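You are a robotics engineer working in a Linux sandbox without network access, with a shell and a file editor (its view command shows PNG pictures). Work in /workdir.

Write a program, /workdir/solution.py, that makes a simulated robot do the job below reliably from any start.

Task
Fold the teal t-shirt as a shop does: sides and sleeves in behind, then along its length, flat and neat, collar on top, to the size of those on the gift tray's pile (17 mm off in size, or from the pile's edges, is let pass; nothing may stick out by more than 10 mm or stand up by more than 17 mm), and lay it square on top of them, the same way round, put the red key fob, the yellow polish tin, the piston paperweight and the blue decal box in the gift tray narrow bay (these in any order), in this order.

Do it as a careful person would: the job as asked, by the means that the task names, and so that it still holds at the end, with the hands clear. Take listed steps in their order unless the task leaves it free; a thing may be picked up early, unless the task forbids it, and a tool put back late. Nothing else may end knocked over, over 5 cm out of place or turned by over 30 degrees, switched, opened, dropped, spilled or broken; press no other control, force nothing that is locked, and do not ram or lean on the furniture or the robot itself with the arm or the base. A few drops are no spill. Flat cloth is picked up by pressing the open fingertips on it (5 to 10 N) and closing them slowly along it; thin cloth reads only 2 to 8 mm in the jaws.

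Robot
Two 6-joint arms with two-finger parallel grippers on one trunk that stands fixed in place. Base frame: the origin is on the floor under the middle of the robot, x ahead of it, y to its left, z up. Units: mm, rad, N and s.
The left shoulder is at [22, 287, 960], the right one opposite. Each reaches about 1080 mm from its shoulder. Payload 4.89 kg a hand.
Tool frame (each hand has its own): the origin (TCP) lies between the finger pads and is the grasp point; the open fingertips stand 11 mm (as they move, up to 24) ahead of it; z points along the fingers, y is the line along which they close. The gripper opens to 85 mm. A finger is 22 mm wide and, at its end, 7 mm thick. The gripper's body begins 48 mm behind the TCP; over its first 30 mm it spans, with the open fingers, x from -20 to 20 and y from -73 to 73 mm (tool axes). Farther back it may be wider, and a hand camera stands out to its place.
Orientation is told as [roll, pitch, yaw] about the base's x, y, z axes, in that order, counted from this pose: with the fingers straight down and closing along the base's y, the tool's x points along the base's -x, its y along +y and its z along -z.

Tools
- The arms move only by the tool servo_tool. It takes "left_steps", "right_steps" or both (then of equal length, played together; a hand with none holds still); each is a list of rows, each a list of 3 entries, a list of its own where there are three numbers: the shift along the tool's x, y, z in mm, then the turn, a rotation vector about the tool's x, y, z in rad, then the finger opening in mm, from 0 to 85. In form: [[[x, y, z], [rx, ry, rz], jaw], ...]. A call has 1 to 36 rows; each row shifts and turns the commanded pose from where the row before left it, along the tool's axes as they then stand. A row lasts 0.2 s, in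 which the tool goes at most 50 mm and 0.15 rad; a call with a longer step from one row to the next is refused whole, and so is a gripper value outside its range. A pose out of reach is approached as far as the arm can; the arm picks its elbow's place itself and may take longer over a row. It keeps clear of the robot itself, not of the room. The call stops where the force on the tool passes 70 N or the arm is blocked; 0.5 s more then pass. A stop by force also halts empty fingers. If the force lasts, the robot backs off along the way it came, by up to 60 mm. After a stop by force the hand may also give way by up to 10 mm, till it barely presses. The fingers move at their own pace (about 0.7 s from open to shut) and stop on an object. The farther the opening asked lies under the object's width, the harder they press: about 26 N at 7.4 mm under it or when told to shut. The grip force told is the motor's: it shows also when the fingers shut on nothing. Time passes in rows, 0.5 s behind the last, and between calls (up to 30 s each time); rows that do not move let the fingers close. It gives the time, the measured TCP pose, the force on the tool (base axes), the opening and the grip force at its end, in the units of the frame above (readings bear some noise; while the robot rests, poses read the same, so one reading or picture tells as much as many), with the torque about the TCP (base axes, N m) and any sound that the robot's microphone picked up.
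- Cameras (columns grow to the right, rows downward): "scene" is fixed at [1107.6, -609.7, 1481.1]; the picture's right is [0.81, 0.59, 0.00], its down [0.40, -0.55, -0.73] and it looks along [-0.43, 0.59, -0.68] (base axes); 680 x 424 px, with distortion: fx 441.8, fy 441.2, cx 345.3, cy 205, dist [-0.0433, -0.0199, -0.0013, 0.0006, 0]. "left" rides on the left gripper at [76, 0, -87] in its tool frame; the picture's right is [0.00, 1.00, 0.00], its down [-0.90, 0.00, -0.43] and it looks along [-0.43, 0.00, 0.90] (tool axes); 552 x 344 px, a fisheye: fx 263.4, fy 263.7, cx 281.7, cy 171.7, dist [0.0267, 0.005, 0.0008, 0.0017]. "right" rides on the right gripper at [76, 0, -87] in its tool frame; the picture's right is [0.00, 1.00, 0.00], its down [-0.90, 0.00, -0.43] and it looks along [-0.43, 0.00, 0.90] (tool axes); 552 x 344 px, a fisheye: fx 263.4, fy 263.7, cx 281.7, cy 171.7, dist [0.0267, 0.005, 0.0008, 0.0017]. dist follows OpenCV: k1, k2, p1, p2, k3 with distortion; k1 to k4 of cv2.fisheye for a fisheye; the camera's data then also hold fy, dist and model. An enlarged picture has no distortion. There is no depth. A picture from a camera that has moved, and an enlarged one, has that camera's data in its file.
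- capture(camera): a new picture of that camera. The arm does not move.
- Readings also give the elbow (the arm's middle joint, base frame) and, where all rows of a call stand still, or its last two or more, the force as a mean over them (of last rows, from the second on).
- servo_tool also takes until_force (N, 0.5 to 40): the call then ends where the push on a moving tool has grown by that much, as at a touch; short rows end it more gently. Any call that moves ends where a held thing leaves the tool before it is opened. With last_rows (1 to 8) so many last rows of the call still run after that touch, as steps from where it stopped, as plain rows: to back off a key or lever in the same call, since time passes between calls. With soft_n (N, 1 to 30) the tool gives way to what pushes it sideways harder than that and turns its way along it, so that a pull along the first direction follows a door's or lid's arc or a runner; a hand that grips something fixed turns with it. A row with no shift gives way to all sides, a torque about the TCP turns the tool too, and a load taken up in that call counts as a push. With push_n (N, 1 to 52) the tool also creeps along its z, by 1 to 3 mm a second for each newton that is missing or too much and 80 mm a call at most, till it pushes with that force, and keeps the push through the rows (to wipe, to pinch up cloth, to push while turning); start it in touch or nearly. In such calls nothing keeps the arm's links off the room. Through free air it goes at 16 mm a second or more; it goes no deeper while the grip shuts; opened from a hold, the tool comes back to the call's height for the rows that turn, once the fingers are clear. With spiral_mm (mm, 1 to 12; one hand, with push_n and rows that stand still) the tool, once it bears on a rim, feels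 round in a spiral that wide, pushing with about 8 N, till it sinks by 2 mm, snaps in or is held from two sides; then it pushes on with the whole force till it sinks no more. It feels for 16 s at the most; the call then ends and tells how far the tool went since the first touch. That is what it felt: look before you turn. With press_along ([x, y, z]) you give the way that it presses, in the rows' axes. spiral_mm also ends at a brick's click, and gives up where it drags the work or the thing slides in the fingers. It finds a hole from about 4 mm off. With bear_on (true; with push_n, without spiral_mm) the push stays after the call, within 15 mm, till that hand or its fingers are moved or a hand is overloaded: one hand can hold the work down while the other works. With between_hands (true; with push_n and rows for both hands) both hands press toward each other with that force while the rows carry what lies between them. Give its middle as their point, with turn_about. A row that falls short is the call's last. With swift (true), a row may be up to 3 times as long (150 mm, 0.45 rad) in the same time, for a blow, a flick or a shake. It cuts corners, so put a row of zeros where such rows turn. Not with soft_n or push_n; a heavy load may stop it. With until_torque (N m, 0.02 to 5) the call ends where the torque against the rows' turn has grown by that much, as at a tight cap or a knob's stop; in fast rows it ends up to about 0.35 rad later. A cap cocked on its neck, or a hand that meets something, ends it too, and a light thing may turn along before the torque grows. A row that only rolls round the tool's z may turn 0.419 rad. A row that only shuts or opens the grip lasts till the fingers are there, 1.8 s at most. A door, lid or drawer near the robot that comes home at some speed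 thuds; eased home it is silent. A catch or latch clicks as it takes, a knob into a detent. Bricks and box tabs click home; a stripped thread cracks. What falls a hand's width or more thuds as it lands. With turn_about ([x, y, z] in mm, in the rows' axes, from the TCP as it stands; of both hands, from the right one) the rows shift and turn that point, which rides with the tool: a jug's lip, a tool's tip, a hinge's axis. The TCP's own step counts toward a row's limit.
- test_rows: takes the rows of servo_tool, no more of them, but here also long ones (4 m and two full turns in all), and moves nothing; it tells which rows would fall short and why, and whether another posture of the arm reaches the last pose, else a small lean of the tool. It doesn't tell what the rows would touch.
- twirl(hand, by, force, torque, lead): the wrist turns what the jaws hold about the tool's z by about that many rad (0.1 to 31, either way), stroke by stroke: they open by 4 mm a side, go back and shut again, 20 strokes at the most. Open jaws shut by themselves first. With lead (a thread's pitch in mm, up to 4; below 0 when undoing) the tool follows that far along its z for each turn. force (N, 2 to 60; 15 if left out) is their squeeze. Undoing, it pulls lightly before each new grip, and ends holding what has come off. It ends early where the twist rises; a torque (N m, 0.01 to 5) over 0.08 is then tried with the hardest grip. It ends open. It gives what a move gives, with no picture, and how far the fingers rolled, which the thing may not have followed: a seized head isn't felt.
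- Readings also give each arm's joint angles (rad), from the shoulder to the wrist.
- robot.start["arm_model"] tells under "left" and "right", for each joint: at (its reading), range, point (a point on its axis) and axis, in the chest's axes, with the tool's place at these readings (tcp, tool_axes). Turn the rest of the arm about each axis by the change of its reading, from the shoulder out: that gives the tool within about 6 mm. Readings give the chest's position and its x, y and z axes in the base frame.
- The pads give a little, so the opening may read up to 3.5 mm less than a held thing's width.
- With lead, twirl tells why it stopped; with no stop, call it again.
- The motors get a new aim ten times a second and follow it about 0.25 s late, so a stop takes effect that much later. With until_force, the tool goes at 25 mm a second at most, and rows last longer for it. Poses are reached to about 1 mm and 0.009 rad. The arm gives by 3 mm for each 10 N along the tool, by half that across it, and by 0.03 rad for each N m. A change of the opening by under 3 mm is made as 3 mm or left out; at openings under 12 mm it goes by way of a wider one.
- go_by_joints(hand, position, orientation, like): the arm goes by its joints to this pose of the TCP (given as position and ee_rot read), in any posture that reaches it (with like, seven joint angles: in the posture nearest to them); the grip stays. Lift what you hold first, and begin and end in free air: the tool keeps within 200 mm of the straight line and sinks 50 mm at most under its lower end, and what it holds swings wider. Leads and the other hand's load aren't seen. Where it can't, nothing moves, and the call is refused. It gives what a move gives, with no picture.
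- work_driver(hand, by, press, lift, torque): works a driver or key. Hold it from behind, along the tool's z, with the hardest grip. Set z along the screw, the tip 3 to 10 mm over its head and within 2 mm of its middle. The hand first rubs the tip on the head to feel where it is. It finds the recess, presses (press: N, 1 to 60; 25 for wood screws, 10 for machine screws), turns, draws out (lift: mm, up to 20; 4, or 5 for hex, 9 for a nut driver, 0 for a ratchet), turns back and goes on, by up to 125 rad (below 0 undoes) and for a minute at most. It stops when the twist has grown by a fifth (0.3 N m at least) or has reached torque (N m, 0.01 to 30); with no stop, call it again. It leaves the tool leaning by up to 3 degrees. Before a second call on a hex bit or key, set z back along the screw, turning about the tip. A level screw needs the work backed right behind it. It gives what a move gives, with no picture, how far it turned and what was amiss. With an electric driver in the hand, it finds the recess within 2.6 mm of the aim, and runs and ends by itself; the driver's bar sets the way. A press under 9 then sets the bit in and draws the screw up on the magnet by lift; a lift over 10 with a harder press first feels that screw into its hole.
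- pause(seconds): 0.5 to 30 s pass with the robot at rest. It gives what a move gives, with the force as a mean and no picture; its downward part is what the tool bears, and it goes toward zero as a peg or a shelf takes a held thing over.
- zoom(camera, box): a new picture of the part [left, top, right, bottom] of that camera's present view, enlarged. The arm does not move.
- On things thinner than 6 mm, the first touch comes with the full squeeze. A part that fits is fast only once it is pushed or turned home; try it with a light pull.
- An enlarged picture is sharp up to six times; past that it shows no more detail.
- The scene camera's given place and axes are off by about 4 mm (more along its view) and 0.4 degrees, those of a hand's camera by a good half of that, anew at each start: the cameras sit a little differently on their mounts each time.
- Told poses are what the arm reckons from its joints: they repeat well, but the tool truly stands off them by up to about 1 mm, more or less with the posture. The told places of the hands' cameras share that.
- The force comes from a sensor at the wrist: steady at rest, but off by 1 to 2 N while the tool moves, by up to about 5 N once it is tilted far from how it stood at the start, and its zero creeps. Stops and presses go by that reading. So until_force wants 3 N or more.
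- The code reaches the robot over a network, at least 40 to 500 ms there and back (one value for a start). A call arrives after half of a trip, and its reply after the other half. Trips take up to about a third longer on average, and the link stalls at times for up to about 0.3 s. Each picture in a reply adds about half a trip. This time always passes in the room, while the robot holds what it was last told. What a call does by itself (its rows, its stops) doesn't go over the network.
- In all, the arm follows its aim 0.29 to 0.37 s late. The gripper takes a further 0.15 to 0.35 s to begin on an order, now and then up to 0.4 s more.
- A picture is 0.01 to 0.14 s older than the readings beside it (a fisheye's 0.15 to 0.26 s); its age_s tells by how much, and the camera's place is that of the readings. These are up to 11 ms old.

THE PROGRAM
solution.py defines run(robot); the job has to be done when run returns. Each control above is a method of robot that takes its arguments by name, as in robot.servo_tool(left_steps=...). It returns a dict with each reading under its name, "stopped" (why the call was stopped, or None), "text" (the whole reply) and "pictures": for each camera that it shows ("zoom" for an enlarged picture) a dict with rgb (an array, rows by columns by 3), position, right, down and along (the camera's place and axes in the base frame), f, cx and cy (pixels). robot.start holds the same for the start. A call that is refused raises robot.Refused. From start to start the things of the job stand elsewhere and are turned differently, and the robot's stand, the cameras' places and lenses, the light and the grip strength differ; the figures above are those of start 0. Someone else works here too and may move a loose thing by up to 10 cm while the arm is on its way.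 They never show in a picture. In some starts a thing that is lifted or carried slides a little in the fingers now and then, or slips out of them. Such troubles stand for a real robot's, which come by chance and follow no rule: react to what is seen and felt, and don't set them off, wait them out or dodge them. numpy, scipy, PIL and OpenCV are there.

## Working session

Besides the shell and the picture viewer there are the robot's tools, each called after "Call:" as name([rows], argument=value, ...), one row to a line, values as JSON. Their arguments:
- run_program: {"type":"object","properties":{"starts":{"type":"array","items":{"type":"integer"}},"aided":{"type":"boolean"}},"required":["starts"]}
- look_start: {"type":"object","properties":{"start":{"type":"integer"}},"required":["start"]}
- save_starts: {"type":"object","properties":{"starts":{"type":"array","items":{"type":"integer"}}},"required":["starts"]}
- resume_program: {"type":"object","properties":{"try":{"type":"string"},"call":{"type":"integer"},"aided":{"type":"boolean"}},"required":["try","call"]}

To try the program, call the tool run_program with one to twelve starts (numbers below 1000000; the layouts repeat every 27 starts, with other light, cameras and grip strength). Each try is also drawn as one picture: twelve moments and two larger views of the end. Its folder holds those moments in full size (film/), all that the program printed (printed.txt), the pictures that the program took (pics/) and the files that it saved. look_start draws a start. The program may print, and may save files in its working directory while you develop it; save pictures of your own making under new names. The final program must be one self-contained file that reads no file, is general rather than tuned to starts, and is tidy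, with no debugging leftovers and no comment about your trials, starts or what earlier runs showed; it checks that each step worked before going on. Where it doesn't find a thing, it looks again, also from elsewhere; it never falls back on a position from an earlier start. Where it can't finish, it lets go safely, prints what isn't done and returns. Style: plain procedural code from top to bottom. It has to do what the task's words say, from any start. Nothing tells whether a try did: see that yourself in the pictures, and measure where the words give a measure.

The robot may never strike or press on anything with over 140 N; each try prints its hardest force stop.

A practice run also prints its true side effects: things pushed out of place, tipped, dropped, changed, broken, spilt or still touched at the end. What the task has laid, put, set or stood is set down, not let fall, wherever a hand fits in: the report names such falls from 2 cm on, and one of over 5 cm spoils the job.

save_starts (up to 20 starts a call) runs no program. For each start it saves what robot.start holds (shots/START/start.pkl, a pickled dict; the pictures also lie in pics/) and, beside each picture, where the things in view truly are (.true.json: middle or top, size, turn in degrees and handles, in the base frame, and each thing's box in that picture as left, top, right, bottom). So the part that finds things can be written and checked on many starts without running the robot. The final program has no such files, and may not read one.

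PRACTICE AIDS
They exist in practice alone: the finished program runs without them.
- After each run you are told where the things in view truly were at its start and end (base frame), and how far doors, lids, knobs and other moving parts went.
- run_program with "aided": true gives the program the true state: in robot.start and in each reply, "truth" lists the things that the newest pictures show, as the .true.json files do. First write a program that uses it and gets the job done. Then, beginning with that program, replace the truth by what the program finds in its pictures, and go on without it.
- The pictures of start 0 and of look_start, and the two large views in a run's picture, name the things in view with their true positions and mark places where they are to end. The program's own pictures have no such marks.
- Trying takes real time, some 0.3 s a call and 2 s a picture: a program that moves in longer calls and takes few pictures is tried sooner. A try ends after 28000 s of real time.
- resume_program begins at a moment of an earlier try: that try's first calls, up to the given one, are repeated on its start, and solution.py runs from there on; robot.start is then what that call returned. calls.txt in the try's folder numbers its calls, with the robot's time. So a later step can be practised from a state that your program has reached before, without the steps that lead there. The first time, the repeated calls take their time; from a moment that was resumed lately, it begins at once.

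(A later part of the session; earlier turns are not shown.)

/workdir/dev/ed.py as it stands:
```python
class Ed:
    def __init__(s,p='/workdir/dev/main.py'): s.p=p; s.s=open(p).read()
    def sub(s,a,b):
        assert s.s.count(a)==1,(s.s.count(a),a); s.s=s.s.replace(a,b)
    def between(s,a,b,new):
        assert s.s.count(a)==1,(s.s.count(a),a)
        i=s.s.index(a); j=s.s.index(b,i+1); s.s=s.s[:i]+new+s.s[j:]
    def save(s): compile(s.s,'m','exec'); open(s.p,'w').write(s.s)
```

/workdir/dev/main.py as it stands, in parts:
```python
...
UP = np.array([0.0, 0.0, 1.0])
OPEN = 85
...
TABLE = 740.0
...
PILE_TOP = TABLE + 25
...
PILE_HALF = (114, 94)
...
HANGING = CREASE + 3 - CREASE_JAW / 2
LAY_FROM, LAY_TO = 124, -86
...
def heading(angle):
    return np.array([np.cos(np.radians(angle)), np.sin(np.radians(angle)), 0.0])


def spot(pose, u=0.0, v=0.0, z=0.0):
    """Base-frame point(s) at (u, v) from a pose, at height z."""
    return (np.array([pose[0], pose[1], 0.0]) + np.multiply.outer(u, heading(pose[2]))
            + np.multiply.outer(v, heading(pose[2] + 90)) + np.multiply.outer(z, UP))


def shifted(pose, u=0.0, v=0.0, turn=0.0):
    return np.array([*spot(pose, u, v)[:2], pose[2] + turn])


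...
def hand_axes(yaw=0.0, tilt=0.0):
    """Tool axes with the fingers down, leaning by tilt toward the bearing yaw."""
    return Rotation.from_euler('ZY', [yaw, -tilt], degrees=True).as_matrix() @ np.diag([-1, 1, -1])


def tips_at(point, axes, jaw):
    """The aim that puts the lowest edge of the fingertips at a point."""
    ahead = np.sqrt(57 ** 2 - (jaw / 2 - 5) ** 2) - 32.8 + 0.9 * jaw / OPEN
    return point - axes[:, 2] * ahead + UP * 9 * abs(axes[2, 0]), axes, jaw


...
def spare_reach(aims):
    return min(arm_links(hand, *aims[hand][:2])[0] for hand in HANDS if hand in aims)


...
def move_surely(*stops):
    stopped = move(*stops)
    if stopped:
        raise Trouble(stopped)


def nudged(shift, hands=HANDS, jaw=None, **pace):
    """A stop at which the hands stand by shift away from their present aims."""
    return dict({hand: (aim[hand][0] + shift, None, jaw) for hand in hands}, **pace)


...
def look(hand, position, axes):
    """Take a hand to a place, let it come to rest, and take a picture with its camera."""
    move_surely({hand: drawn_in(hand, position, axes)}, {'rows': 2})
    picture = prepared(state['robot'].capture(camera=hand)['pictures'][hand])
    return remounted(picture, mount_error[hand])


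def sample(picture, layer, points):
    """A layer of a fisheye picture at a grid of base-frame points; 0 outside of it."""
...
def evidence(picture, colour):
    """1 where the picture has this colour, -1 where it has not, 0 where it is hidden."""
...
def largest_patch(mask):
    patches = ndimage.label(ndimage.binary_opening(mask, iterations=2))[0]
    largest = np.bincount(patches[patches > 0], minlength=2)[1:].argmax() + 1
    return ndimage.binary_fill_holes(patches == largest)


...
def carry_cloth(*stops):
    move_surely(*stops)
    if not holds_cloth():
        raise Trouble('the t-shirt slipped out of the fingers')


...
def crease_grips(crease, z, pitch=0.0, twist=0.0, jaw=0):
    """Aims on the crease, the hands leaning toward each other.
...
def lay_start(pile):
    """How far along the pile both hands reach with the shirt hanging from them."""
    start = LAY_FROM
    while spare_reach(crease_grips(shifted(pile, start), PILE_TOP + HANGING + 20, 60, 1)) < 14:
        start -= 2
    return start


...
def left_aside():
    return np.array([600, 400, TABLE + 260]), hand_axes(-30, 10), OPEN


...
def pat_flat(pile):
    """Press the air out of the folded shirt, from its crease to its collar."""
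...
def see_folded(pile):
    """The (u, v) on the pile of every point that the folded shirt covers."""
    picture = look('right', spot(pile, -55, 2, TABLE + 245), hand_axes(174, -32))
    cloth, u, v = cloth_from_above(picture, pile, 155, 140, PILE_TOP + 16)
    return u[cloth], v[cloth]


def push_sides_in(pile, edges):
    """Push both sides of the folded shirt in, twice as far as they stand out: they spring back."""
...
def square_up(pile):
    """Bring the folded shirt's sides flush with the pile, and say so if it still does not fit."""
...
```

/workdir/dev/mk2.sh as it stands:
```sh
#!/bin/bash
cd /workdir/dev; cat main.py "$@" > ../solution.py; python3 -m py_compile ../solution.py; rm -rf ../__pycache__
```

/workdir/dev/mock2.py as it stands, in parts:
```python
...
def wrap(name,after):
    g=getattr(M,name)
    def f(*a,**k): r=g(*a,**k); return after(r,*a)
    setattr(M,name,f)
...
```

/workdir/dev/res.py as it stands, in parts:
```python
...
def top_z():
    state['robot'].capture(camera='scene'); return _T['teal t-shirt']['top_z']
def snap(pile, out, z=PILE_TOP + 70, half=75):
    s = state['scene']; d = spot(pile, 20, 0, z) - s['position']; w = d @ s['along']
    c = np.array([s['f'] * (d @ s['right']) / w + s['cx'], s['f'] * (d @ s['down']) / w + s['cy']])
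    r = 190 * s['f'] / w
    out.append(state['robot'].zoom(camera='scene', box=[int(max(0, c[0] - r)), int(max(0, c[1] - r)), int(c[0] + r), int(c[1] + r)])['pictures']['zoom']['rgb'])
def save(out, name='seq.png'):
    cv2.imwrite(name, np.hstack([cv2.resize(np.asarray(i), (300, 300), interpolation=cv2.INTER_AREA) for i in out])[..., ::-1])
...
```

Call:
resume_program(try="035_start4033", call=52, aided=true)

```text
start 4033: the program ran to its end; ended at 171 s after 19 calls; force stops 0; side effects: none; picture: runs/042_start4033/film.png
truly, at the start (base frame, mm): teal t-shirt middle [902.0, 322.0, 742.0], its own corners (two of the hem, then the upper outer ends) [[699.0, 522.0, 742.0], [648.0, 193.0, 742.0], [976.0, 56.0, 743.0], [1054.0, 554.0, 743.0]], the middle of its top edge [1103.0, 291.0, 742.0], 100% lying open; red key fob middle [759.0, -353.0, 748.0], turned -93.0 degrees; gift tray narrow bay top [723.0, -160.0, 744.0], turned -90.0 degrees; yellow polish tin middle [671.0, -371.0, 751.0], turned 95.0 degrees; piston paperweight middle [673.0, -483.0, 759.0], turned -177.0 degrees; blue decal box middle [841.0, -398.0, 750.0], turned 69.0 degrees
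truly, at the end (base frame, mm): teal t-shirt middle [882.0, -145.0, 776.0], its own corners (two of the hem, then the upper outer ends) [[978.0, -104.0, 770.0], [970.0, -169.0, 770.0], [920.0, -86.0, 778.0], [935.0, -164.0, 770.0]], the middle of its top edge [996.0, -136.0, 766.0], 29% lying open; red key fob middle [759.0, -353.0, 748.0], turned -93.0 degrees; gift tray narrow bay top [693.0, -152.0, 744.0], turned -90.0 degrees; yellow polish tin middle [671.0, -371.0, 751.0], turned 95.0 degrees; piston paperweight middle [673.0, -483.0, 759.0], turned -177.0 degrees; blue decal box middle [841.0, -398.0, 750.0], turned 69.0 degrees; folded teal t-shirt middle [891.0, -151.0, 754.0], turned -91.0 degrees; gift tray middle [849.0, -152.0, 751.0], turned -90.0 degrees
laid 817.0
patted 799.0 -87 112
```

```bash
cd /workdir/dev; cat > stack.py <<'EOF'
import sys,glob,cv2,numpy as np
ims=[cv2.imread(glob.glob(f'../runs/{r}_start*')[0]+'/seq.png') for r in sys.argv[1:]]; w=max(i.shape[1] for i in ims)
cv2.imwrite('o.png',np.vstack([np.pad(i,((0,0),(0,w-i.shape[1]),(0,0))) for i in ims]))
EOF
cat ../runs/04[12]_start*/printed.txt; python3 stack.py 041 042
```

```text
laid 816.0
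patted 812.0 -98 106
laid 817.0
patted 799.0 -87 112
```

View /workdir/dev/o.png

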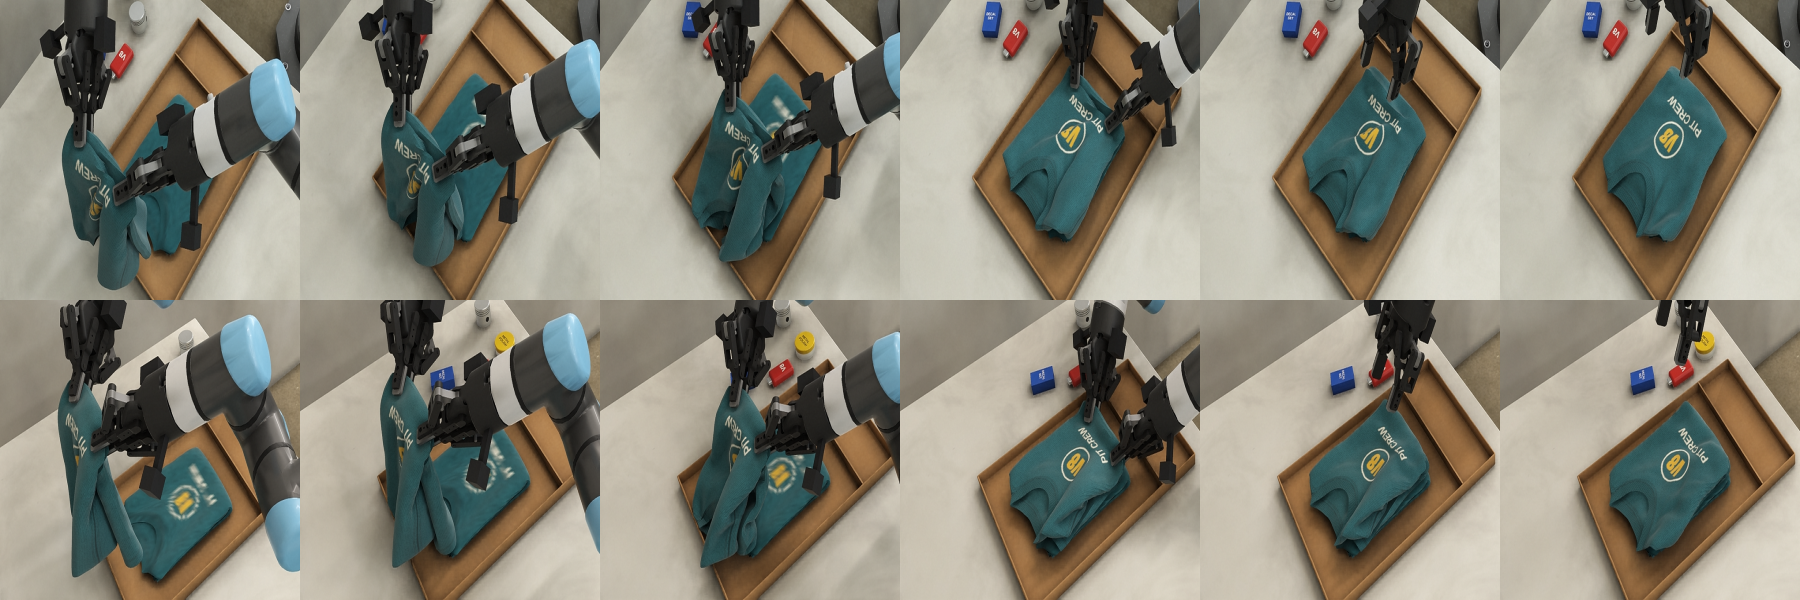

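```bash
cd /workdir/dev; cat > body_lay.py <<'EOF'
def body(tray, pile, crease):
    out = []
    F, T0, T1, T2 = VAR
    def over_pile(u, height, pitch, twist, **pace):
        return dict(crease_grips(shifted(pile, u), PILE_TOP + height, pitch, twist), **pace)
    start = min(lay_start(pile), F)
    carry_cloth(over_pile(start, HANGING + 28, 60, T0, rows=4), {'rows': 6}); snap(pile, out, PILE_TOP + 120)
    carry_cloth(over_pile(start, HANGING + 6, 60, T0, rows=2), over_pile(F - 100, HANGING - 86, 57, T1, step=16),
                over_pile(LAY_TO + 30, 28, 52, T2, step=16), over_pile(LAY_TO, 12, 50, 0, step=10))
    ahead = heading(pile[2]); loose = ahead * 6 + UP * 7
    move_surely(nudged(loose, jaw=30), {'rows': 2}, nudged(loose - ahead * 48 + UP * 28, rows=4), nudged(loose - ahead * 80 + UP * 150, step=40),
                {'left': left_aside(), 'right': (spot(pile, -70, 0, TABLE + 160), hand_axes(174, -38), 70)})
    snap(pile, out); a = top_z(); u, v = see_folded(pile); print(VAR, 'laid', a, v.min(), v.max(), end=' ')
    pat_flat(pile); u, v = see_folded(pile); print('patted', top_z(), v.min(), v.max(), 'u', u.min(), u.max()); snap(pile, out); save(out)
EOF
cat > var.sh <<'EOF'
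#!/bin/bash
cd /workdir/dev; python3 mkres2.py $1 035; echo "VAR = $2" >> res.py; ./mk2.sh wrap.py res.py
EOF
chmod +x var.sh; ./var.sh body_lay.py "(124, 1, 0.2, 0)"
```

```text
(no output)
```

Call:
resume_program(try="035_start4037", call=46, aided=true)

```text
start 4037: the program ran to its end; ended at 154 s after 17 calls; force stops 0; side effects: none; picture: runs/043_start4037/film.png
truly, at the start (base frame, mm): teal t-shirt middle [886.0, 397.0, 742.0], its own corners (two of the hem, then the upper outer ends) [[669.0, 583.0, 742.0], [640.0, 252.0, 742.0], [977.0, 136.0, 743.0], [1022.0, 638.0, 743.0]], the middle of its top edge [1087.0, 379.0, 742.0], 100% lying open; red key fob middle [822.0, -276.0, 748.0], turned -91.0 degrees; gift tray narrow bay top [695.0, -23.0, 744.0], turned -94.0 degrees; yellow polish tin middle [694.0, -374.0, 751.0], turned -166.0 degrees; piston paperweight middle [733.0, -293.0, 759.0], turned -141.0 degrees; blue decal box middle [827.0, -349.0, 750.0], turned 123.0 degrees
truly, at the end (base frame, mm): teal t-shirt middle [891.0, -33.0, 776.0], its own corners (two of the hem, then the upper outer ends) [[969.0, -36.0, 772.0], [975.0, -67.0, 776.0], [948.0, 2.0, 780.0], [967.0, -40.0, 774.0]], the middle of its top edge [1002.0, -53.0, 766.0], 29% lying open; red key fob middle [822.0, -276.0, 748.0], turned -91.0 degrees; gift tray narrow bay top [695.0, -23.0, 744.0], turned -94.0 degrees; yellow polish tin middle [694.0, -374.0, 751.0], turned -166.0 degrees; piston paperweight middle [733.0, -293.0, 759.0], turned -141.0 degrees; blue decal box middle [827.0, -349.0, 750.0], turned 123.0 degrees; folded teal t-shirt middle [893.0, -35.0, 754.0], turned -94.0 degrees; gift tray middle [850.0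, -34.0, 751.0], turned -94.0 degrees
(124, 1, 0.2, 0) laid 823.0 -103 99 patted 808.0 -103 103 u -112 116
```

Call:
resume_program(try="035_start4033", call=52, aided=true)

```text
start 4033: the program ran to its end; ended at 173 s after 17 calls; force stops 0; side effects: none; picture: runs/044_start4033/film.png
truly, at the start (base frame, mm): teal t-shirt middle [902.0, 322.0, 742.0], its own corners (two of the hem, then the upper outer ends) [[699.0, 522.0, 742.0], [648.0, 193.0, 742.0], [976.0, 56.0, 743.0], [1054.0, 554.0, 743.0]], the middle of its top edge [1103.0, 291.0, 742.0], 100% lying open; red key fob middle [759.0, -353.0, 748.0], turned -93.0 degrees; gift tray narrow bay top [723.0, -160.0, 744.0], turned -90.0 degrees; yellow polish tin middle [671.0, -371.0, 751.0], turned 95.0 degrees; piston paperweight middle [673.0, -483.0, 759.0], turned -177.0 degrees; blue decal box middle [841.0, -398.0, 750.0], turned 69.0 degrees
truly, at the end (base frame, mm): teal t-shirt middle [886.0, -147.0, 776.0], its own corners (two of the hem, then the upper outer ends) [[966.0, -104.0, 780.0], [963.0, -193.0, 775.0], [933.0, -98.0, 783.0], [945.0, -157.0, 770.0]], the middle of its top edge [1002.0, -142.0, 766.0], 29% lying open; red key fob middle [759.0, -353.0, 748.0], turned -93.0 degrees; gift tray narrow bay top [693.0, -152.0, 744.0], turned -90.0 degrees; yellow polish tin middle [671.0, -371.0, 751.0], turned 95.0 degrees; piston paperweight middle [673.0, -483.0, 759.0], turned -177.0 degrees; blue decal box middle [841.0, -398.0, 750.0], turned 69.0 degrees; folded teal t-shirt middle [891.0, -151.0, 754.0], turned -91.0 degrees; gift tray middle [849.0, -152.0, 751.0], turned -90.0 degrees
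(124, 1, 0.2, 0) laid 806.0 -96 100 patted 798.0 -95 102 u -113 117
```

```bash
cd /workdir/dev; ./var.sh body_lay.py "(116, 1, 1, 0.2)"
```

```text
(no output)
```

Call:
resume_program(try="035_start4037", call=46, aided=true)

```text
start 4037: the program ran to its end; ended at 154 s after 17 calls; force stops 0; side effects: none; picture: runs/045_start4037/film.png
truly, at the start (base frame, mm): teal t-shirt middle [886.0, 397.0, 742.0], its own corners (two of the hem, then the upper outer ends) [[669.0, 583.0, 742.0], [640.0, 252.0, 742.0], [977.0, 136.0, 743.0], [1022.0, 638.0, 743.0]], the middle of its top edge [1087.0, 379.0, 742.0], 100% lying open; red key fob middle [822.0, -276.0, 748.0], turned -91.0 degrees; gift tray narrow bay top [695.0, -23.0, 744.0], turned -94.0 degrees; yellow polish tin middle [694.0, -374.0, 751.0], turned -166.0 degrees; piston paperweight middle [733.0, -293.0, 759.0], turned -141.0 degrees; blue decal box middle [827.0, -349.0, 750.0], turned 123.0 degrees
truly, at the end (base frame, mm): teal t-shirt middle [890.0, -31.0, 776.0], its own corners (two of the hem, then the upper outer ends) [[965.0, -38.0, 768.0], [952.0, -65.0, 776.0], [947.0, 8.0, 781.0], [965.0, -39.0, 770.0]], the middle of its top edge [1005.0, -46.0, 766.0], 30% lying open; red key fob middle [822.0, -276.0, 748.0], turned -91.0 degrees; gift tray narrow bay top [695.0, -23.0, 744.0], turned -94.0 degrees; yellow polish tin middle [694.0, -374.0, 751.0], turned -166.0 degrees; piston paperweight middle [733.0, -293.0, 759.0], turned -141.0 degrees; blue decal box middle [827.0, -349.0, 750.0], turned 123.0 degrees; folded teal t-shirt middle [893.0, -35.0, 754.0], turned -94.0 degrees; gift tray middle [850.0, -34.0, 751.0], turned -94.0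 degrees
(116, 1, 1, 0.2) laid 802.0 -93 112 patted 793.0 -93 112 u -112 117
```

Call:
resume_program(try="035_start4033", call=52, aided=true)

```text
start 4033: the program ran to its end; ended at 174 s after 17 calls; force stops 0; side effects: none; picture: runs/046_start4033/film.png
truly, at the start (base frame, mm): teal t-shirt middle [902.0, 322.0, 742.0], its own corners (two of the hem, then the upper outer ends) [[699.0, 522.0, 742.0], [648.0, 193.0, 742.0], [976.0, 56.0, 743.0], [1054.0, 554.0, 743.0]], the middle of its top edge [1103.0, 291.0, 742.0], 100% lying open; red key fob middle [759.0, -353.0, 748.0], turned -93.0 degrees; gift tray narrow bay top [723.0, -160.0, 744.0], turned -90.0 degrees; yellow polish tin middle [671.0, -371.0, 751.0], turned 95.0 degrees; piston paperweight middle [673.0, -483.0, 759.0], turned -177.0 degrees; blue decal box middle [841.0, -398.0, 750.0], turned 69.0 degrees
truly, at the end (base frame, mm): teal t-shirt middle [885.0, -147.0, 776.0], its own corners (two of the hem, then the upper outer ends) [[970.0, -108.0, 773.0], [974.0, -180.0, 768.0], [928.0, -93.0, 788.0], [945.0, -169.0, 770.0]], the middle of its top edge [1003.0, -143.0, 766.0], 29% lying open; red key fob middle [759.0, -353.0, 748.0], turned -93.0 degrees; gift tray narrow bay top [693.0, -152.0, 744.0], turned -90.0 degrees; yellow polish tin middle [671.0, -371.0, 751.0], turned 95.0 degrees; piston paperweight middle [673.0, -483.0, 759.0], turned -177.0 degrees; blue decal box middle [841.0, -398.0, 750.0], turned 69.0 degrees; folded teal t-shirt middle [891.0, -151.0, 754.0], turned -91.0 degrees; gift tray middle [849.0, -152.0, 751.0], turned -90.0 degrees
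(116, 1, 1, 0.2) laid 805.0 -89 100 patted 797.0 -88 103 u -115 114
```

```bash
cd /workdir/dev; ./var.sh body_lay.py "(124, 0.2, 0.2, 0)"
```

```text
(no output)
```

Call:
resume_program(try="035_start4037", call=46, aided=true)

```text
start 4037: the program ran to its end; ended at 154 s after 17 calls; force stops 0; side effects: none; picture: runs/047_start4037/film.png
truly, at the start (base frame, mm): teal t-shirt middle [886.0, 397.0, 742.0], its own corners (two of the hem, then the upper outer ends) [[669.0, 583.0, 742.0], [640.0, 252.0, 742.0], [977.0, 136.0, 743.0], [1022.0, 638.0, 743.0]], the middle of its top edge [1087.0, 379.0, 742.0], 100% lying open; red key fob middle [822.0, -276.0, 748.0], turned -91.0 degrees; gift tray narrow bay top [695.0, -23.0, 744.0], turned -94.0 degrees; yellow polish tin middle [694.0, -374.0, 751.0], turned -166.0 degrees; piston paperweight middle [733.0, -293.0, 759.0], turned -141.0 degrees; blue decal box middle [827.0, -349.0, 750.0], turned 123.0 degrees
truly, at the end (base frame, mm): teal t-shirt middle [892.0, -32.0, 776.0], its own corners (two of the hem, then the upper outer ends) [[976.0, -29.0, 773.0], [975.0, -77.0, 778.0], [953.0, -7.0, 780.0], [964.0, -35.0, 776.0]], the middle of its top edge [1002.0, -47.0, 766.0], 30% lying open; red key fob middle [822.0, -276.0, 748.0], turned -91.0 degrees; gift tray narrow bay top [695.0, -23.0, 744.0], turned -94.0 degrees; yellow polish tin middle [694.0, -374.0, 751.0], turned -166.0 degrees; piston paperweight middle [733.0, -293.0, 759.0], turned -141.0 degrees; blue decal box middle [827.0, -349.0, 750.0], turned 123.0 degrees; folded teal t-shirt middle [893.0, -35.0, 754.0], turned -94.0 degrees; gift tray middle [850.0, -34.0, 751.0], turned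 -94.0 degrees
(124, 0.2, 0.2, 0) laid 806.0 -101 108 patted 799.0 -100 111 u -113 115
```

Call:
resume_program(try="035_start4033", call=52, aided=true)

```text
start 4033: the program ran to its end; ended at 174 s after 17 calls; force stops 0; side effects: none; picture: runs/048_start4033/film.png
truly, at the start (base frame, mm): teal t-shirt middle [902.0, 322.0, 742.0], its own corners (two of the hem, then the upper outer ends) [[699.0, 522.0, 742.0], [648.0, 193.0, 742.0], [976.0, 56.0, 743.0], [1054.0, 554.0, 743.0]], the middle of its top edge [1103.0, 291.0, 742.0], 100% lying open; red key fob middle [759.0, -353.0, 748.0], turned -93.0 degrees; gift tray narrow bay top [723.0, -160.0, 744.0], turned -90.0 degrees; yellow polish tin middle [671.0, -371.0, 751.0], turned 95.0 degrees; piston paperweight middle [673.0, -483.0, 759.0], turned -177.0 degrees; blue decal box middle [841.0, -398.0, 750.0], turned 69.0 degrees
truly, at the end (base frame, mm): teal t-shirt middle [885.0, -148.0, 777.0], its own corners (two of the hem, then the upper outer ends) [[970.0, -96.0, 779.0], [966.0, -184.0, 778.0], [933.0, -99.0, 780.0], [946.0, -157.0, 770.0]], the middle of its top edge [1000.0, -150.0, 766.0], 29% lying open; red key fob middle [759.0, -353.0, 748.0], turned -93.0 degrees; gift tray narrow bay top [693.0, -152.0, 744.0], turned -90.0 degrees; yellow polish tin middle [671.0, -371.0, 751.0], turned 95.0 degrees; piston paperweight middle [673.0, -483.0, 759.0], turned -177.0 degrees; blue decal box middle [841.0, -398.0, 750.0], turned 69.0 degrees; folded teal t-shirt middle [891.0, -151.0, 754.0], turned -91.0 degrees; gift tray middle [849.0, -152.0, 751.0], turned -90.0 degrees
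(124, 0.2, 0.2, 0) laid 810.0 -94 101 patted 802.0 -93 101 u -114 112
```

```bash
cd /workdir/dev; cat > e32.py <<'EOF'
from ed import Ed
e=Ed()
e.sub("def push_sides_in(pile, edges):","def push_sides_in(pile, edges, deepest):")
e.sub("np.clip(2 * (PILE_HALF[1] - 3) - halves, 72, PILE_HALF[1] - 3)","np.clip(2 * (PILE_HALF[1] - 3) - halves, deepest, PILE_HALF[1] - 3)")
e.sub("    for allowed in (2, 5, 7):\n","    for allowed, deepest in ((3, 81), (6, 76), (8, 72)):\n")
e.sub("        push_sides_in(pile, edges)\n","        push_sides_in(pile, edges, deepest)\n")
e.save()
EOF
PYTHONPATH=. python3 e32.py
cat > body_lay.py <<'EOF'
def body(tray, pile, crease):
    global see_folded
    F, T0, T1, T2 = VAR
    def over_pile(u, height, pitch, twist, **pace):
        return dict(crease_grips(shifted(pile, u), PILE_TOP + height, pitch, twist), **pace)
    start = min(lay_start(pile), F)
    carry_cloth(over_pile(start, HANGING + 28, 60, T0, rows=4), {'rows': 6})
    carry_cloth(over_pile(start, HANGING + 6, 60, T0, rows=2), over_pile(F - 100, HANGING - 86, 57, T1, step=16),
                over_pile(LAY_TO + 30, 28, 52, T2, step=16), over_pile(LAY_TO, 12, 50, 0, step=10))
    ahead = heading(pile[2]); loose = ahead * 6 + UP * 7
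    move_surely(nudged(loose, jaw=30), {'rows': 2}, nudged(loose - ahead * 48 + UP * 28, rows=4), nudged(loose - ahead * 80 + UP * 150, step=40),
                {'left': left_aside(), 'right': (spot(pile, -70, 0, TABLE + 160), hand_axes(174, -38), 70)})
    print(VAR, 'laid', top_z(), end=' ')
    inner = see_folded; out = []
    def see_folded(pile):
        u, v = inner(pile); print('|', top_z(), 'v', v.min(), v.max(), 'u', u.min(), u.max(), end=' '); snap(pile, out); return u, v
    pat_flat(pile); square_up(pile); save(out)
EOF
./var.sh body_lay.py "(108, 1, 1, 0.2)"
```

```text
(no output)
```

Call:
resume_program(try="035_start4037", call=46, aided=true)

```text
start 4037: the program ran to its end; ended at 171 s after 19 calls; force stops 0; side effects: none; picture: runs/049_start4037/film.png
truly, at the start (base frame, mm): teal t-shirt middle [886.0, 397.0, 742.0], its own corners (two of the hem, then the upper outer ends) [[669.0, 583.0, 742.0], [640.0, 252.0, 742.0], [977.0, 136.0, 743.0], [1022.0, 638.0, 743.0]], the middle of its top edge [1087.0, 379.0, 742.0], 100% lying open; red key fob middle [822.0, -276.0, 748.0], turned -91.0 degrees; gift tray narrow bay top [695.0, -23.0, 744.0], turned -94.0 degrees; yellow polish tin middle [694.0, -374.0, 751.0], turned -166.0 degrees; piston paperweight middle [733.0, -293.0, 759.0], turned -141.0 degrees; blue decal box middle [827.0, -349.0, 750.0], turned 123.0 degrees
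truly, at the end (base frame, mm): teal t-shirt middle [891.0, -33.0, 777.0], its own corners (two of the hem, then the upper outer ends) [[951.0, -32.0, 766.0], [961.0, -56.0, 773.0], [948.0, 7.0, 783.0], [962.0, -40.0, 767.0]], the middle of its top edge [1004.0, -52.0, 767.0], 28% lying open; red key fob middle [822.0, -276.0, 748.0], turned -91.0 degrees; gift tray narrow bay top [695.0, -23.0, 744.0], turned -94.0 degrees; yellow polish tin middle [694.0, -374.0, 751.0], turned -166.0 degrees; piston paperweight middle [733.0, -293.0, 759.0], turned -141.0 degrees; blue decal box middle [827.0, -349.0, 750.0], turned 123.0 degrees; folded teal t-shirt middle [893.0, -35.0, 754.0], turned -94.0 degrees; gift tray middle [850.0, -34.0, 751.0], turned -94.0 degrees
(108, 1, 1, 0.2) laid 824.0 | 808.0 v -96 99 u -111 117 | 806.0 v -92 94 u -112 116
```

Call:
resume_program(try="035_start4033", call=52, aided=true)

```text
start 4033: the program ran to its end; ended at 194 s after 20 calls; force stops 0; side effects: none; picture: runs/050_start4033/film.png
truly, at the start (base frame, mm): teal t-shirt middle [902.0, 322.0, 742.0], its own corners (two of the hem, then the upper outer ends) [[699.0, 522.0, 742.0], [648.0, 193.0, 742.0], [976.0, 56.0, 743.0], [1054.0, 554.0, 743.0]], the middle of its top edge [1103.0, 291.0, 742.0], 100% lying open; red key fob middle [759.0, -353.0, 748.0], turned -93.0 degrees; gift tray narrow bay top [723.0, -160.0, 744.0], turned -90.0 degrees; yellow polish tin middle [671.0, -371.0, 751.0], turned 95.0 degrees; piston paperweight middle [673.0, -483.0, 759.0], turned -177.0 degrees; blue decal box middle [841.0, -398.0, 750.0], turned 69.0 degrees
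truly, at the end (base frame, mm): teal t-shirt middle [883.0, -147.0, 777.0], its own corners (two of the hem, then the upper outer ends) [[968.0, -107.0, 776.0], [962.0, -178.0, 769.0], [927.0, -93.0, 790.0], [935.0, -163.0, 770.0]], the middle of its top edge [1002.0, -139.0, 766.0], 28% lying open; red key fob middle [759.0, -353.0, 748.0], turned -93.0 degrees; gift tray narrow bay top [693.0, -152.0, 744.0], turned -90.0 degrees; yellow polish tin middle [671.0, -371.0, 751.0], turned 95.0 degrees; piston paperweight middle [673.0, -483.0, 759.0], turned -177.0 degrees; blue decal box middle [841.0, -398.0, 750.0], turned 69.0 degrees; folded teal t-shirt middle [891.0, -151.0, 754.0], turned -91.0 degrees; gift tray middle [849.0, -152.0, 751.0], turned -90.0 degrees
(108, 1, 1, 0.2) laid 807.0 | 797.0 v -89 106 u -116 116 | 803.0 v -90 95 u -117 116
```

Call:
resume_program(try="035_start4026", call=52, aided=true)

```text
start 4026: the program ran to its end; ended at 214 s after 27 calls; force stops 0; side effects: gt tray was pushed out of place; picture: runs/051_start4026/film.png
truly, at the start (base frame, mm): teal t-shirt middle [962.0, 338.0, 742.0], its own corners (two of the hem, then the upper outer ends) [[751.0, 530.0, 742.0], [713.0, 199.0, 742.0], [1048.0, 74.0, 743.0], [1105.0, 576.0, 743.0]], the middle of its top edge [1164.0, 315.0, 742.0], 100% lying open; red key fob middle [901.0, -319.0, 748.0], turned 127.0 degrees; gift tray narrow bay top [807.0, -97.0, 744.0], turned -93.0 degrees; yellow polish tin middle [705.0, -327.0, 751.0], turned 15.0 degrees; piston paperweight middle [757.0, -420.0, 759.0], turned -101.0 degrees; blue decal box middle [910.0, -431.0, 750.0], turned -126.0 degrees
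truly, at the end (base frame, mm): teal t-shirt middle [911.0, -77.0, 777.0], its own corners (two of the hem, then the upper outer ends) [[982.0, -47.0, 776.0], [996.0, -124.0, 768.0], [964.0, -45.0, 779.0], [956.0, -65.0, 773.0]], the middle of its top edge [1025.0, -99.0, 766.0], 28% lying open; red key fob middle [901.0, -319.0, 748.0], turned 127.0 degrees; gift tray narrow bay top [720.0, -68.0, 744.0], turned -93.0 degrees; yellow polish tin middle [705.0, -327.0, 751.0], turned 15.0 degrees; piston paperweight middle [757.0, -420.0, 759.0], turned -101.0 degrees; blue decal box middle [910.0, -431.0, 750.0], turned -126.0 degrees; folded teal t-shirt middle [917.0, -78.0, 754.0], turned -94.0 degrees; gift tray middle [875.0, -77.0, 751.0], turned -93.0 degrees
(108, 1, 1, 0.2) laid 807.0 | 800.0 v -110 95 u -114 113 | 800.0 v -101 95 u -115 114 | 800.0 v -98 95 u -114 114
```

Call:
resume_program(try="035_start4029", call=52, aided=true)

```text
start 4029: the program ran to its end; ended at 166 s after 19 calls; force stops 0; side effects: none; picture: runs/052_start4029/film.png
truly, at the start (base frame, mm): teal t-shirt middle [877.0, 521.0, 742.0], its own corners (two of the hem, then the upper outer ends) [[643.0, 685.0, 742.0], [646.0, 352.0, 742.0], [993.0, 269.0, 743.0], [989.0, 774.0, 743.0]], the middle of its top edge [1079.0, 522.0, 742.0], 100% lying open; red key fob middle [926.0, -183.0, 748.0], turned 99.0 degrees; gift tray narrow bay top [763.0, 61.0, 744.0], turned -90.0 degrees; yellow polish tin middle [649.0, -153.0, 751.0], turned 140.0 degrees; piston paperweight middle [735.0, -177.0, 759.0], turned -135.0 degrees; blue decal box middle [853.0, -312.0, 750.0], turned -103.0 degrees; gift tray middle [918.0, 60.0, 751.0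], turned -90.0 degrees
truly, at the end (base frame, mm): teal t-shirt middle [915.0, 71.0, 778.0], its own corners (two of the hem, then the upper outer ends) [[983.0, 96.0, 773.0], [994.0, 36.0, 769.0], [971.0, 116.0, 782.0], [955.0, 90.0, 774.0]], the middle of its top edge [1031.0, 67.0, 766.0], 29% lying open; red key fob middle [926.0, -183.0, 748.0], turned 99.0 degrees; gift tray narrow bay top [730.0, 69.0, 744.0], turned -90.0 degrees; yellow polish tin middle [649.0, -153.0, 751.0], turned 140.0 degrees; piston paperweight middle [735.0, -177.0, 759.0], turned -135.0 degrees; blue decal box middle [853.0, -312.0, 750.0], turned -103.0 degrees; folded teal t-shirt middle [928.0, 68.0, 754.0], turned -91.0 degrees; gift tray middle [886.0, 67.0, 751.0], turned -90.0 degrees
(108, 1, 1, 0.2) laid 803.0 | 799.0 v -96 104 u -116 111 | 799.0 v -93 94 u -116 111
```

```bash
cd /workdir/dev; cat > body_h.py <<'EOF'
def skyline(pile, out):
    axes = hand_axes(pile[2], 60)
    move_surely({'right': (spot(pile, -150, 0, TABLE + 190), hand_axes(pile[2] + 60, 20), OPEN)}, {'right': (spot(pile, -150, 0, TABLE + 150), axes, OPEN)})
    p = look('right', spot(pile, -150, 0, TABLE + 85), axes)
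    move_surely(nudged(UP * 90, ['right']))
    v, z = np.meshgrid(np.arange(130, -131, -1), np.arange(TABLE + 110, TABLE + 10, -1))
    pts = spot(pile, 60 + 0 * v, v, z)
    teal = largest_patch(sample(p, evidence(p, 'teal'), pts) > 0)
    tops = np.where(teal, z, 0).max(axis=0)
    print('sky', tops.max(), 'at', v[0, tops.argmax()], 'cam', np.round(p['position'][2]), tops[30:-30:20], 'true', top_z())
    out.append(np.ascontiguousarray(p['rgb'][::-1, ::-1][:, 104:448])); im = sample(p, np.asarray(p['rgb']), pts); out.append(np.pad(im, ((80, 81), (0, 0), (0, 0))))
    return tops.max(), v[0, tops.argmax()]
def body(tray, pile, crease):
    out = []
    def top():
        move_surely({'right': (spot(pile, -70, 0, TABLE + 200), hand_axes(90, 0), 70)})
        u, v = see_folded(pile); print('   v', v.min(), v.max(), 'u', u.min(), u.max(), 'top', top_z()); snap(pile, out)
    h, at = skyline(pile, out)
    move_surely({'right': (spot(pile, -70, 0, TABLE + 200), hand_axes(90, 0), 70)}, {'right': (spot(pile, -70, 0, TABLE + 160), hand_axes(174, -38), 70)})
    axes = hand_axes(174, -38); stops = []
    for u in (20, 50, 75, 95):
        above = {'right': tips_at(spot(pile, u, at, PILE_TOP + 62), axes, 24)}
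        down = {'right': tips_at(spot(pile, u, at, PILE_TOP + 8), axes, 24), 'rows': 3}
        print(u, round(min(spare_reach(above), spare_reach(down))), end='; ')
        if min(spare_reach(above), spare_reach(down)) > 12: stops += [above, down, {}, above, {}]
    move_surely(*stops); top(); skyline(pile, out); save(out)
EOF
./var.sh body_h.py 0
```

```text
(no output)
```

Call:
resume_program(try="035_start4037", call=57, aided=true)

```text
start 4037: the program ran to its end; ended at 205 s after 19 calls; force stops 0; side effects: none; picture: runs/053_start4037/film.png
truly, at the start (base frame, mm): teal t-shirt middle [886.0, 397.0, 742.0], its own corners (two of the hem, then the upper outer ends) [[669.0, 583.0, 742.0], [640.0, 252.0, 742.0], [977.0, 136.0, 743.0], [1022.0, 638.0, 743.0]], the middle of its top edge [1087.0, 379.0, 742.0], 100% lying open; red key fob middle [822.0, -276.0, 748.0], turned -91.0 degrees; gift tray narrow bay top [695.0, -23.0, 744.0], turned -94.0 degrees; yellow polish tin middle [694.0, -374.0, 751.0], turned -166.0 degrees; piston paperweight middle [733.0, -293.0, 759.0], turned -141.0 degrees; blue decal box middle [827.0, -349.0, 750.0], turned 123.0 degrees
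truly, at the end (base frame, mm): teal t-shirt middle [891.0, -32.0, 776.0], its own corners (two of the hem, then the upper outer ends) [[968.0, -35.0, 770.0], [973.0, -61.0, 776.0], [947.0, 7.0, 780.0], [968.0, -41.0, 771.0]], the middle of its top edge [1005.0, -49.0, 766.0], 29% lying open; red key fob middle [822.0, -276.0, 748.0], turned -91.0 degrees; gift tray narrow bay top [695.0, -23.0, 744.0], turned -94.0 degrees; yellow polish tin middle [694.0, -374.0, 751.0], turned -166.0 degrees; piston paperweight middle [733.0, -293.0, 759.0], turned -141.0 degrees; blue decal box middle [827.0, -349.0, 750.0], turned 123.0 degrees; gift tray middle [850.0, -34.0, 751.0], turned -94.0 degrees; folded teal t-shirt middle [893.0, -35.0, 754.0], turned -94.0 degrees
sky 794.0 at 106 cam 803.0 [794. 784. 786. 781. 775. 763. 764. 769. 775. 782. 775.] true 816.0
20 46; 50 22; 75 2; 95 -14;    v -94 103 u -112 117 top 813.0
sky 788.0 at 109 cam 803.0 [788. 782. 784. 782. 783. 764. 763. 769. 776. 782. 781.] true 813.0
```

Call:
resume_program(try="035_start4033", call=64, aided=true)

```text
start 4033: the program ran to its end; ended at 235 s after 19 calls; force stops 0; side effects: none; picture: runs/054_start4033/film.png
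truly, at the start (base frame, mm): teal t-shirt middle [902.0, 322.0, 742.0], its own corners (two of the hem, then the upper outer ends) [[699.0, 522.0, 742.0], [648.0, 193.0, 742.0], [976.0, 56.0, 743.0], [1054.0, 554.0, 743.0]], the middle of its top edge [1103.0, 291.0, 742.0], 100% lying open; red key fob middle [759.0, -353.0, 748.0], turned -93.0 degrees; gift tray narrow bay top [723.0, -160.0, 744.0], turned -90.0 degrees; yellow polish tin middle [671.0, -371.0, 751.0], turned 95.0 degrees; piston paperweight middle [673.0, -483.0, 759.0], turned -177.0 degrees; blue decal box middle [841.0, -398.0, 750.0], turned 69.0 degrees
truly, at the end (base frame, mm): teal t-shirt middle [883.0, -146.0, 776.0], its own corners (two of the hem, then the upper outer ends) [[973.0, -110.0, 777.0], [970.0, -179.0, 769.0], [921.0, -90.0, 791.0], [941.0, -167.0, 777.0]], the middle of its top edge [999.0, -135.0, 766.0], 28% lying open; red key fob middle [759.0, -353.0, 748.0], turned -93.0 degrees; gift tray narrow bay top [693.0, -152.0, 744.0], turned -90.0 degrees; yellow polish tin middle [671.0, -371.0, 751.0], turned 95.0 degrees; piston paperweight middle [673.0, -483.0, 759.0], turned -177.0 degrees; blue decal box middle [841.0, -398.0, 750.0], turned 69.0 degrees; gift tray middle [849.0, -152.0, 751.0], turned -90.0 degrees; folded teal t-shirt middle [891.0, -151.0, 754.0], turned -91.0 degrees
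sky 808.0 at 99 cam 806.0 [807. 805. 780. 780. 776. 758. 761. 769. 774. 777. 782.] true 810.0
20 118; 50 91; 75 69; 95 51;    v -88 97 u -114 116 top 799.0
sky 784.0 at -127 cam 806.0 [775. 778. 780. 781. 775. 762. 762. 769. 775. 779. 782.] true 799.0
```

```bash
cd /workdir/dev; python3 stack.py 053 054
```

```text
(no output)
```

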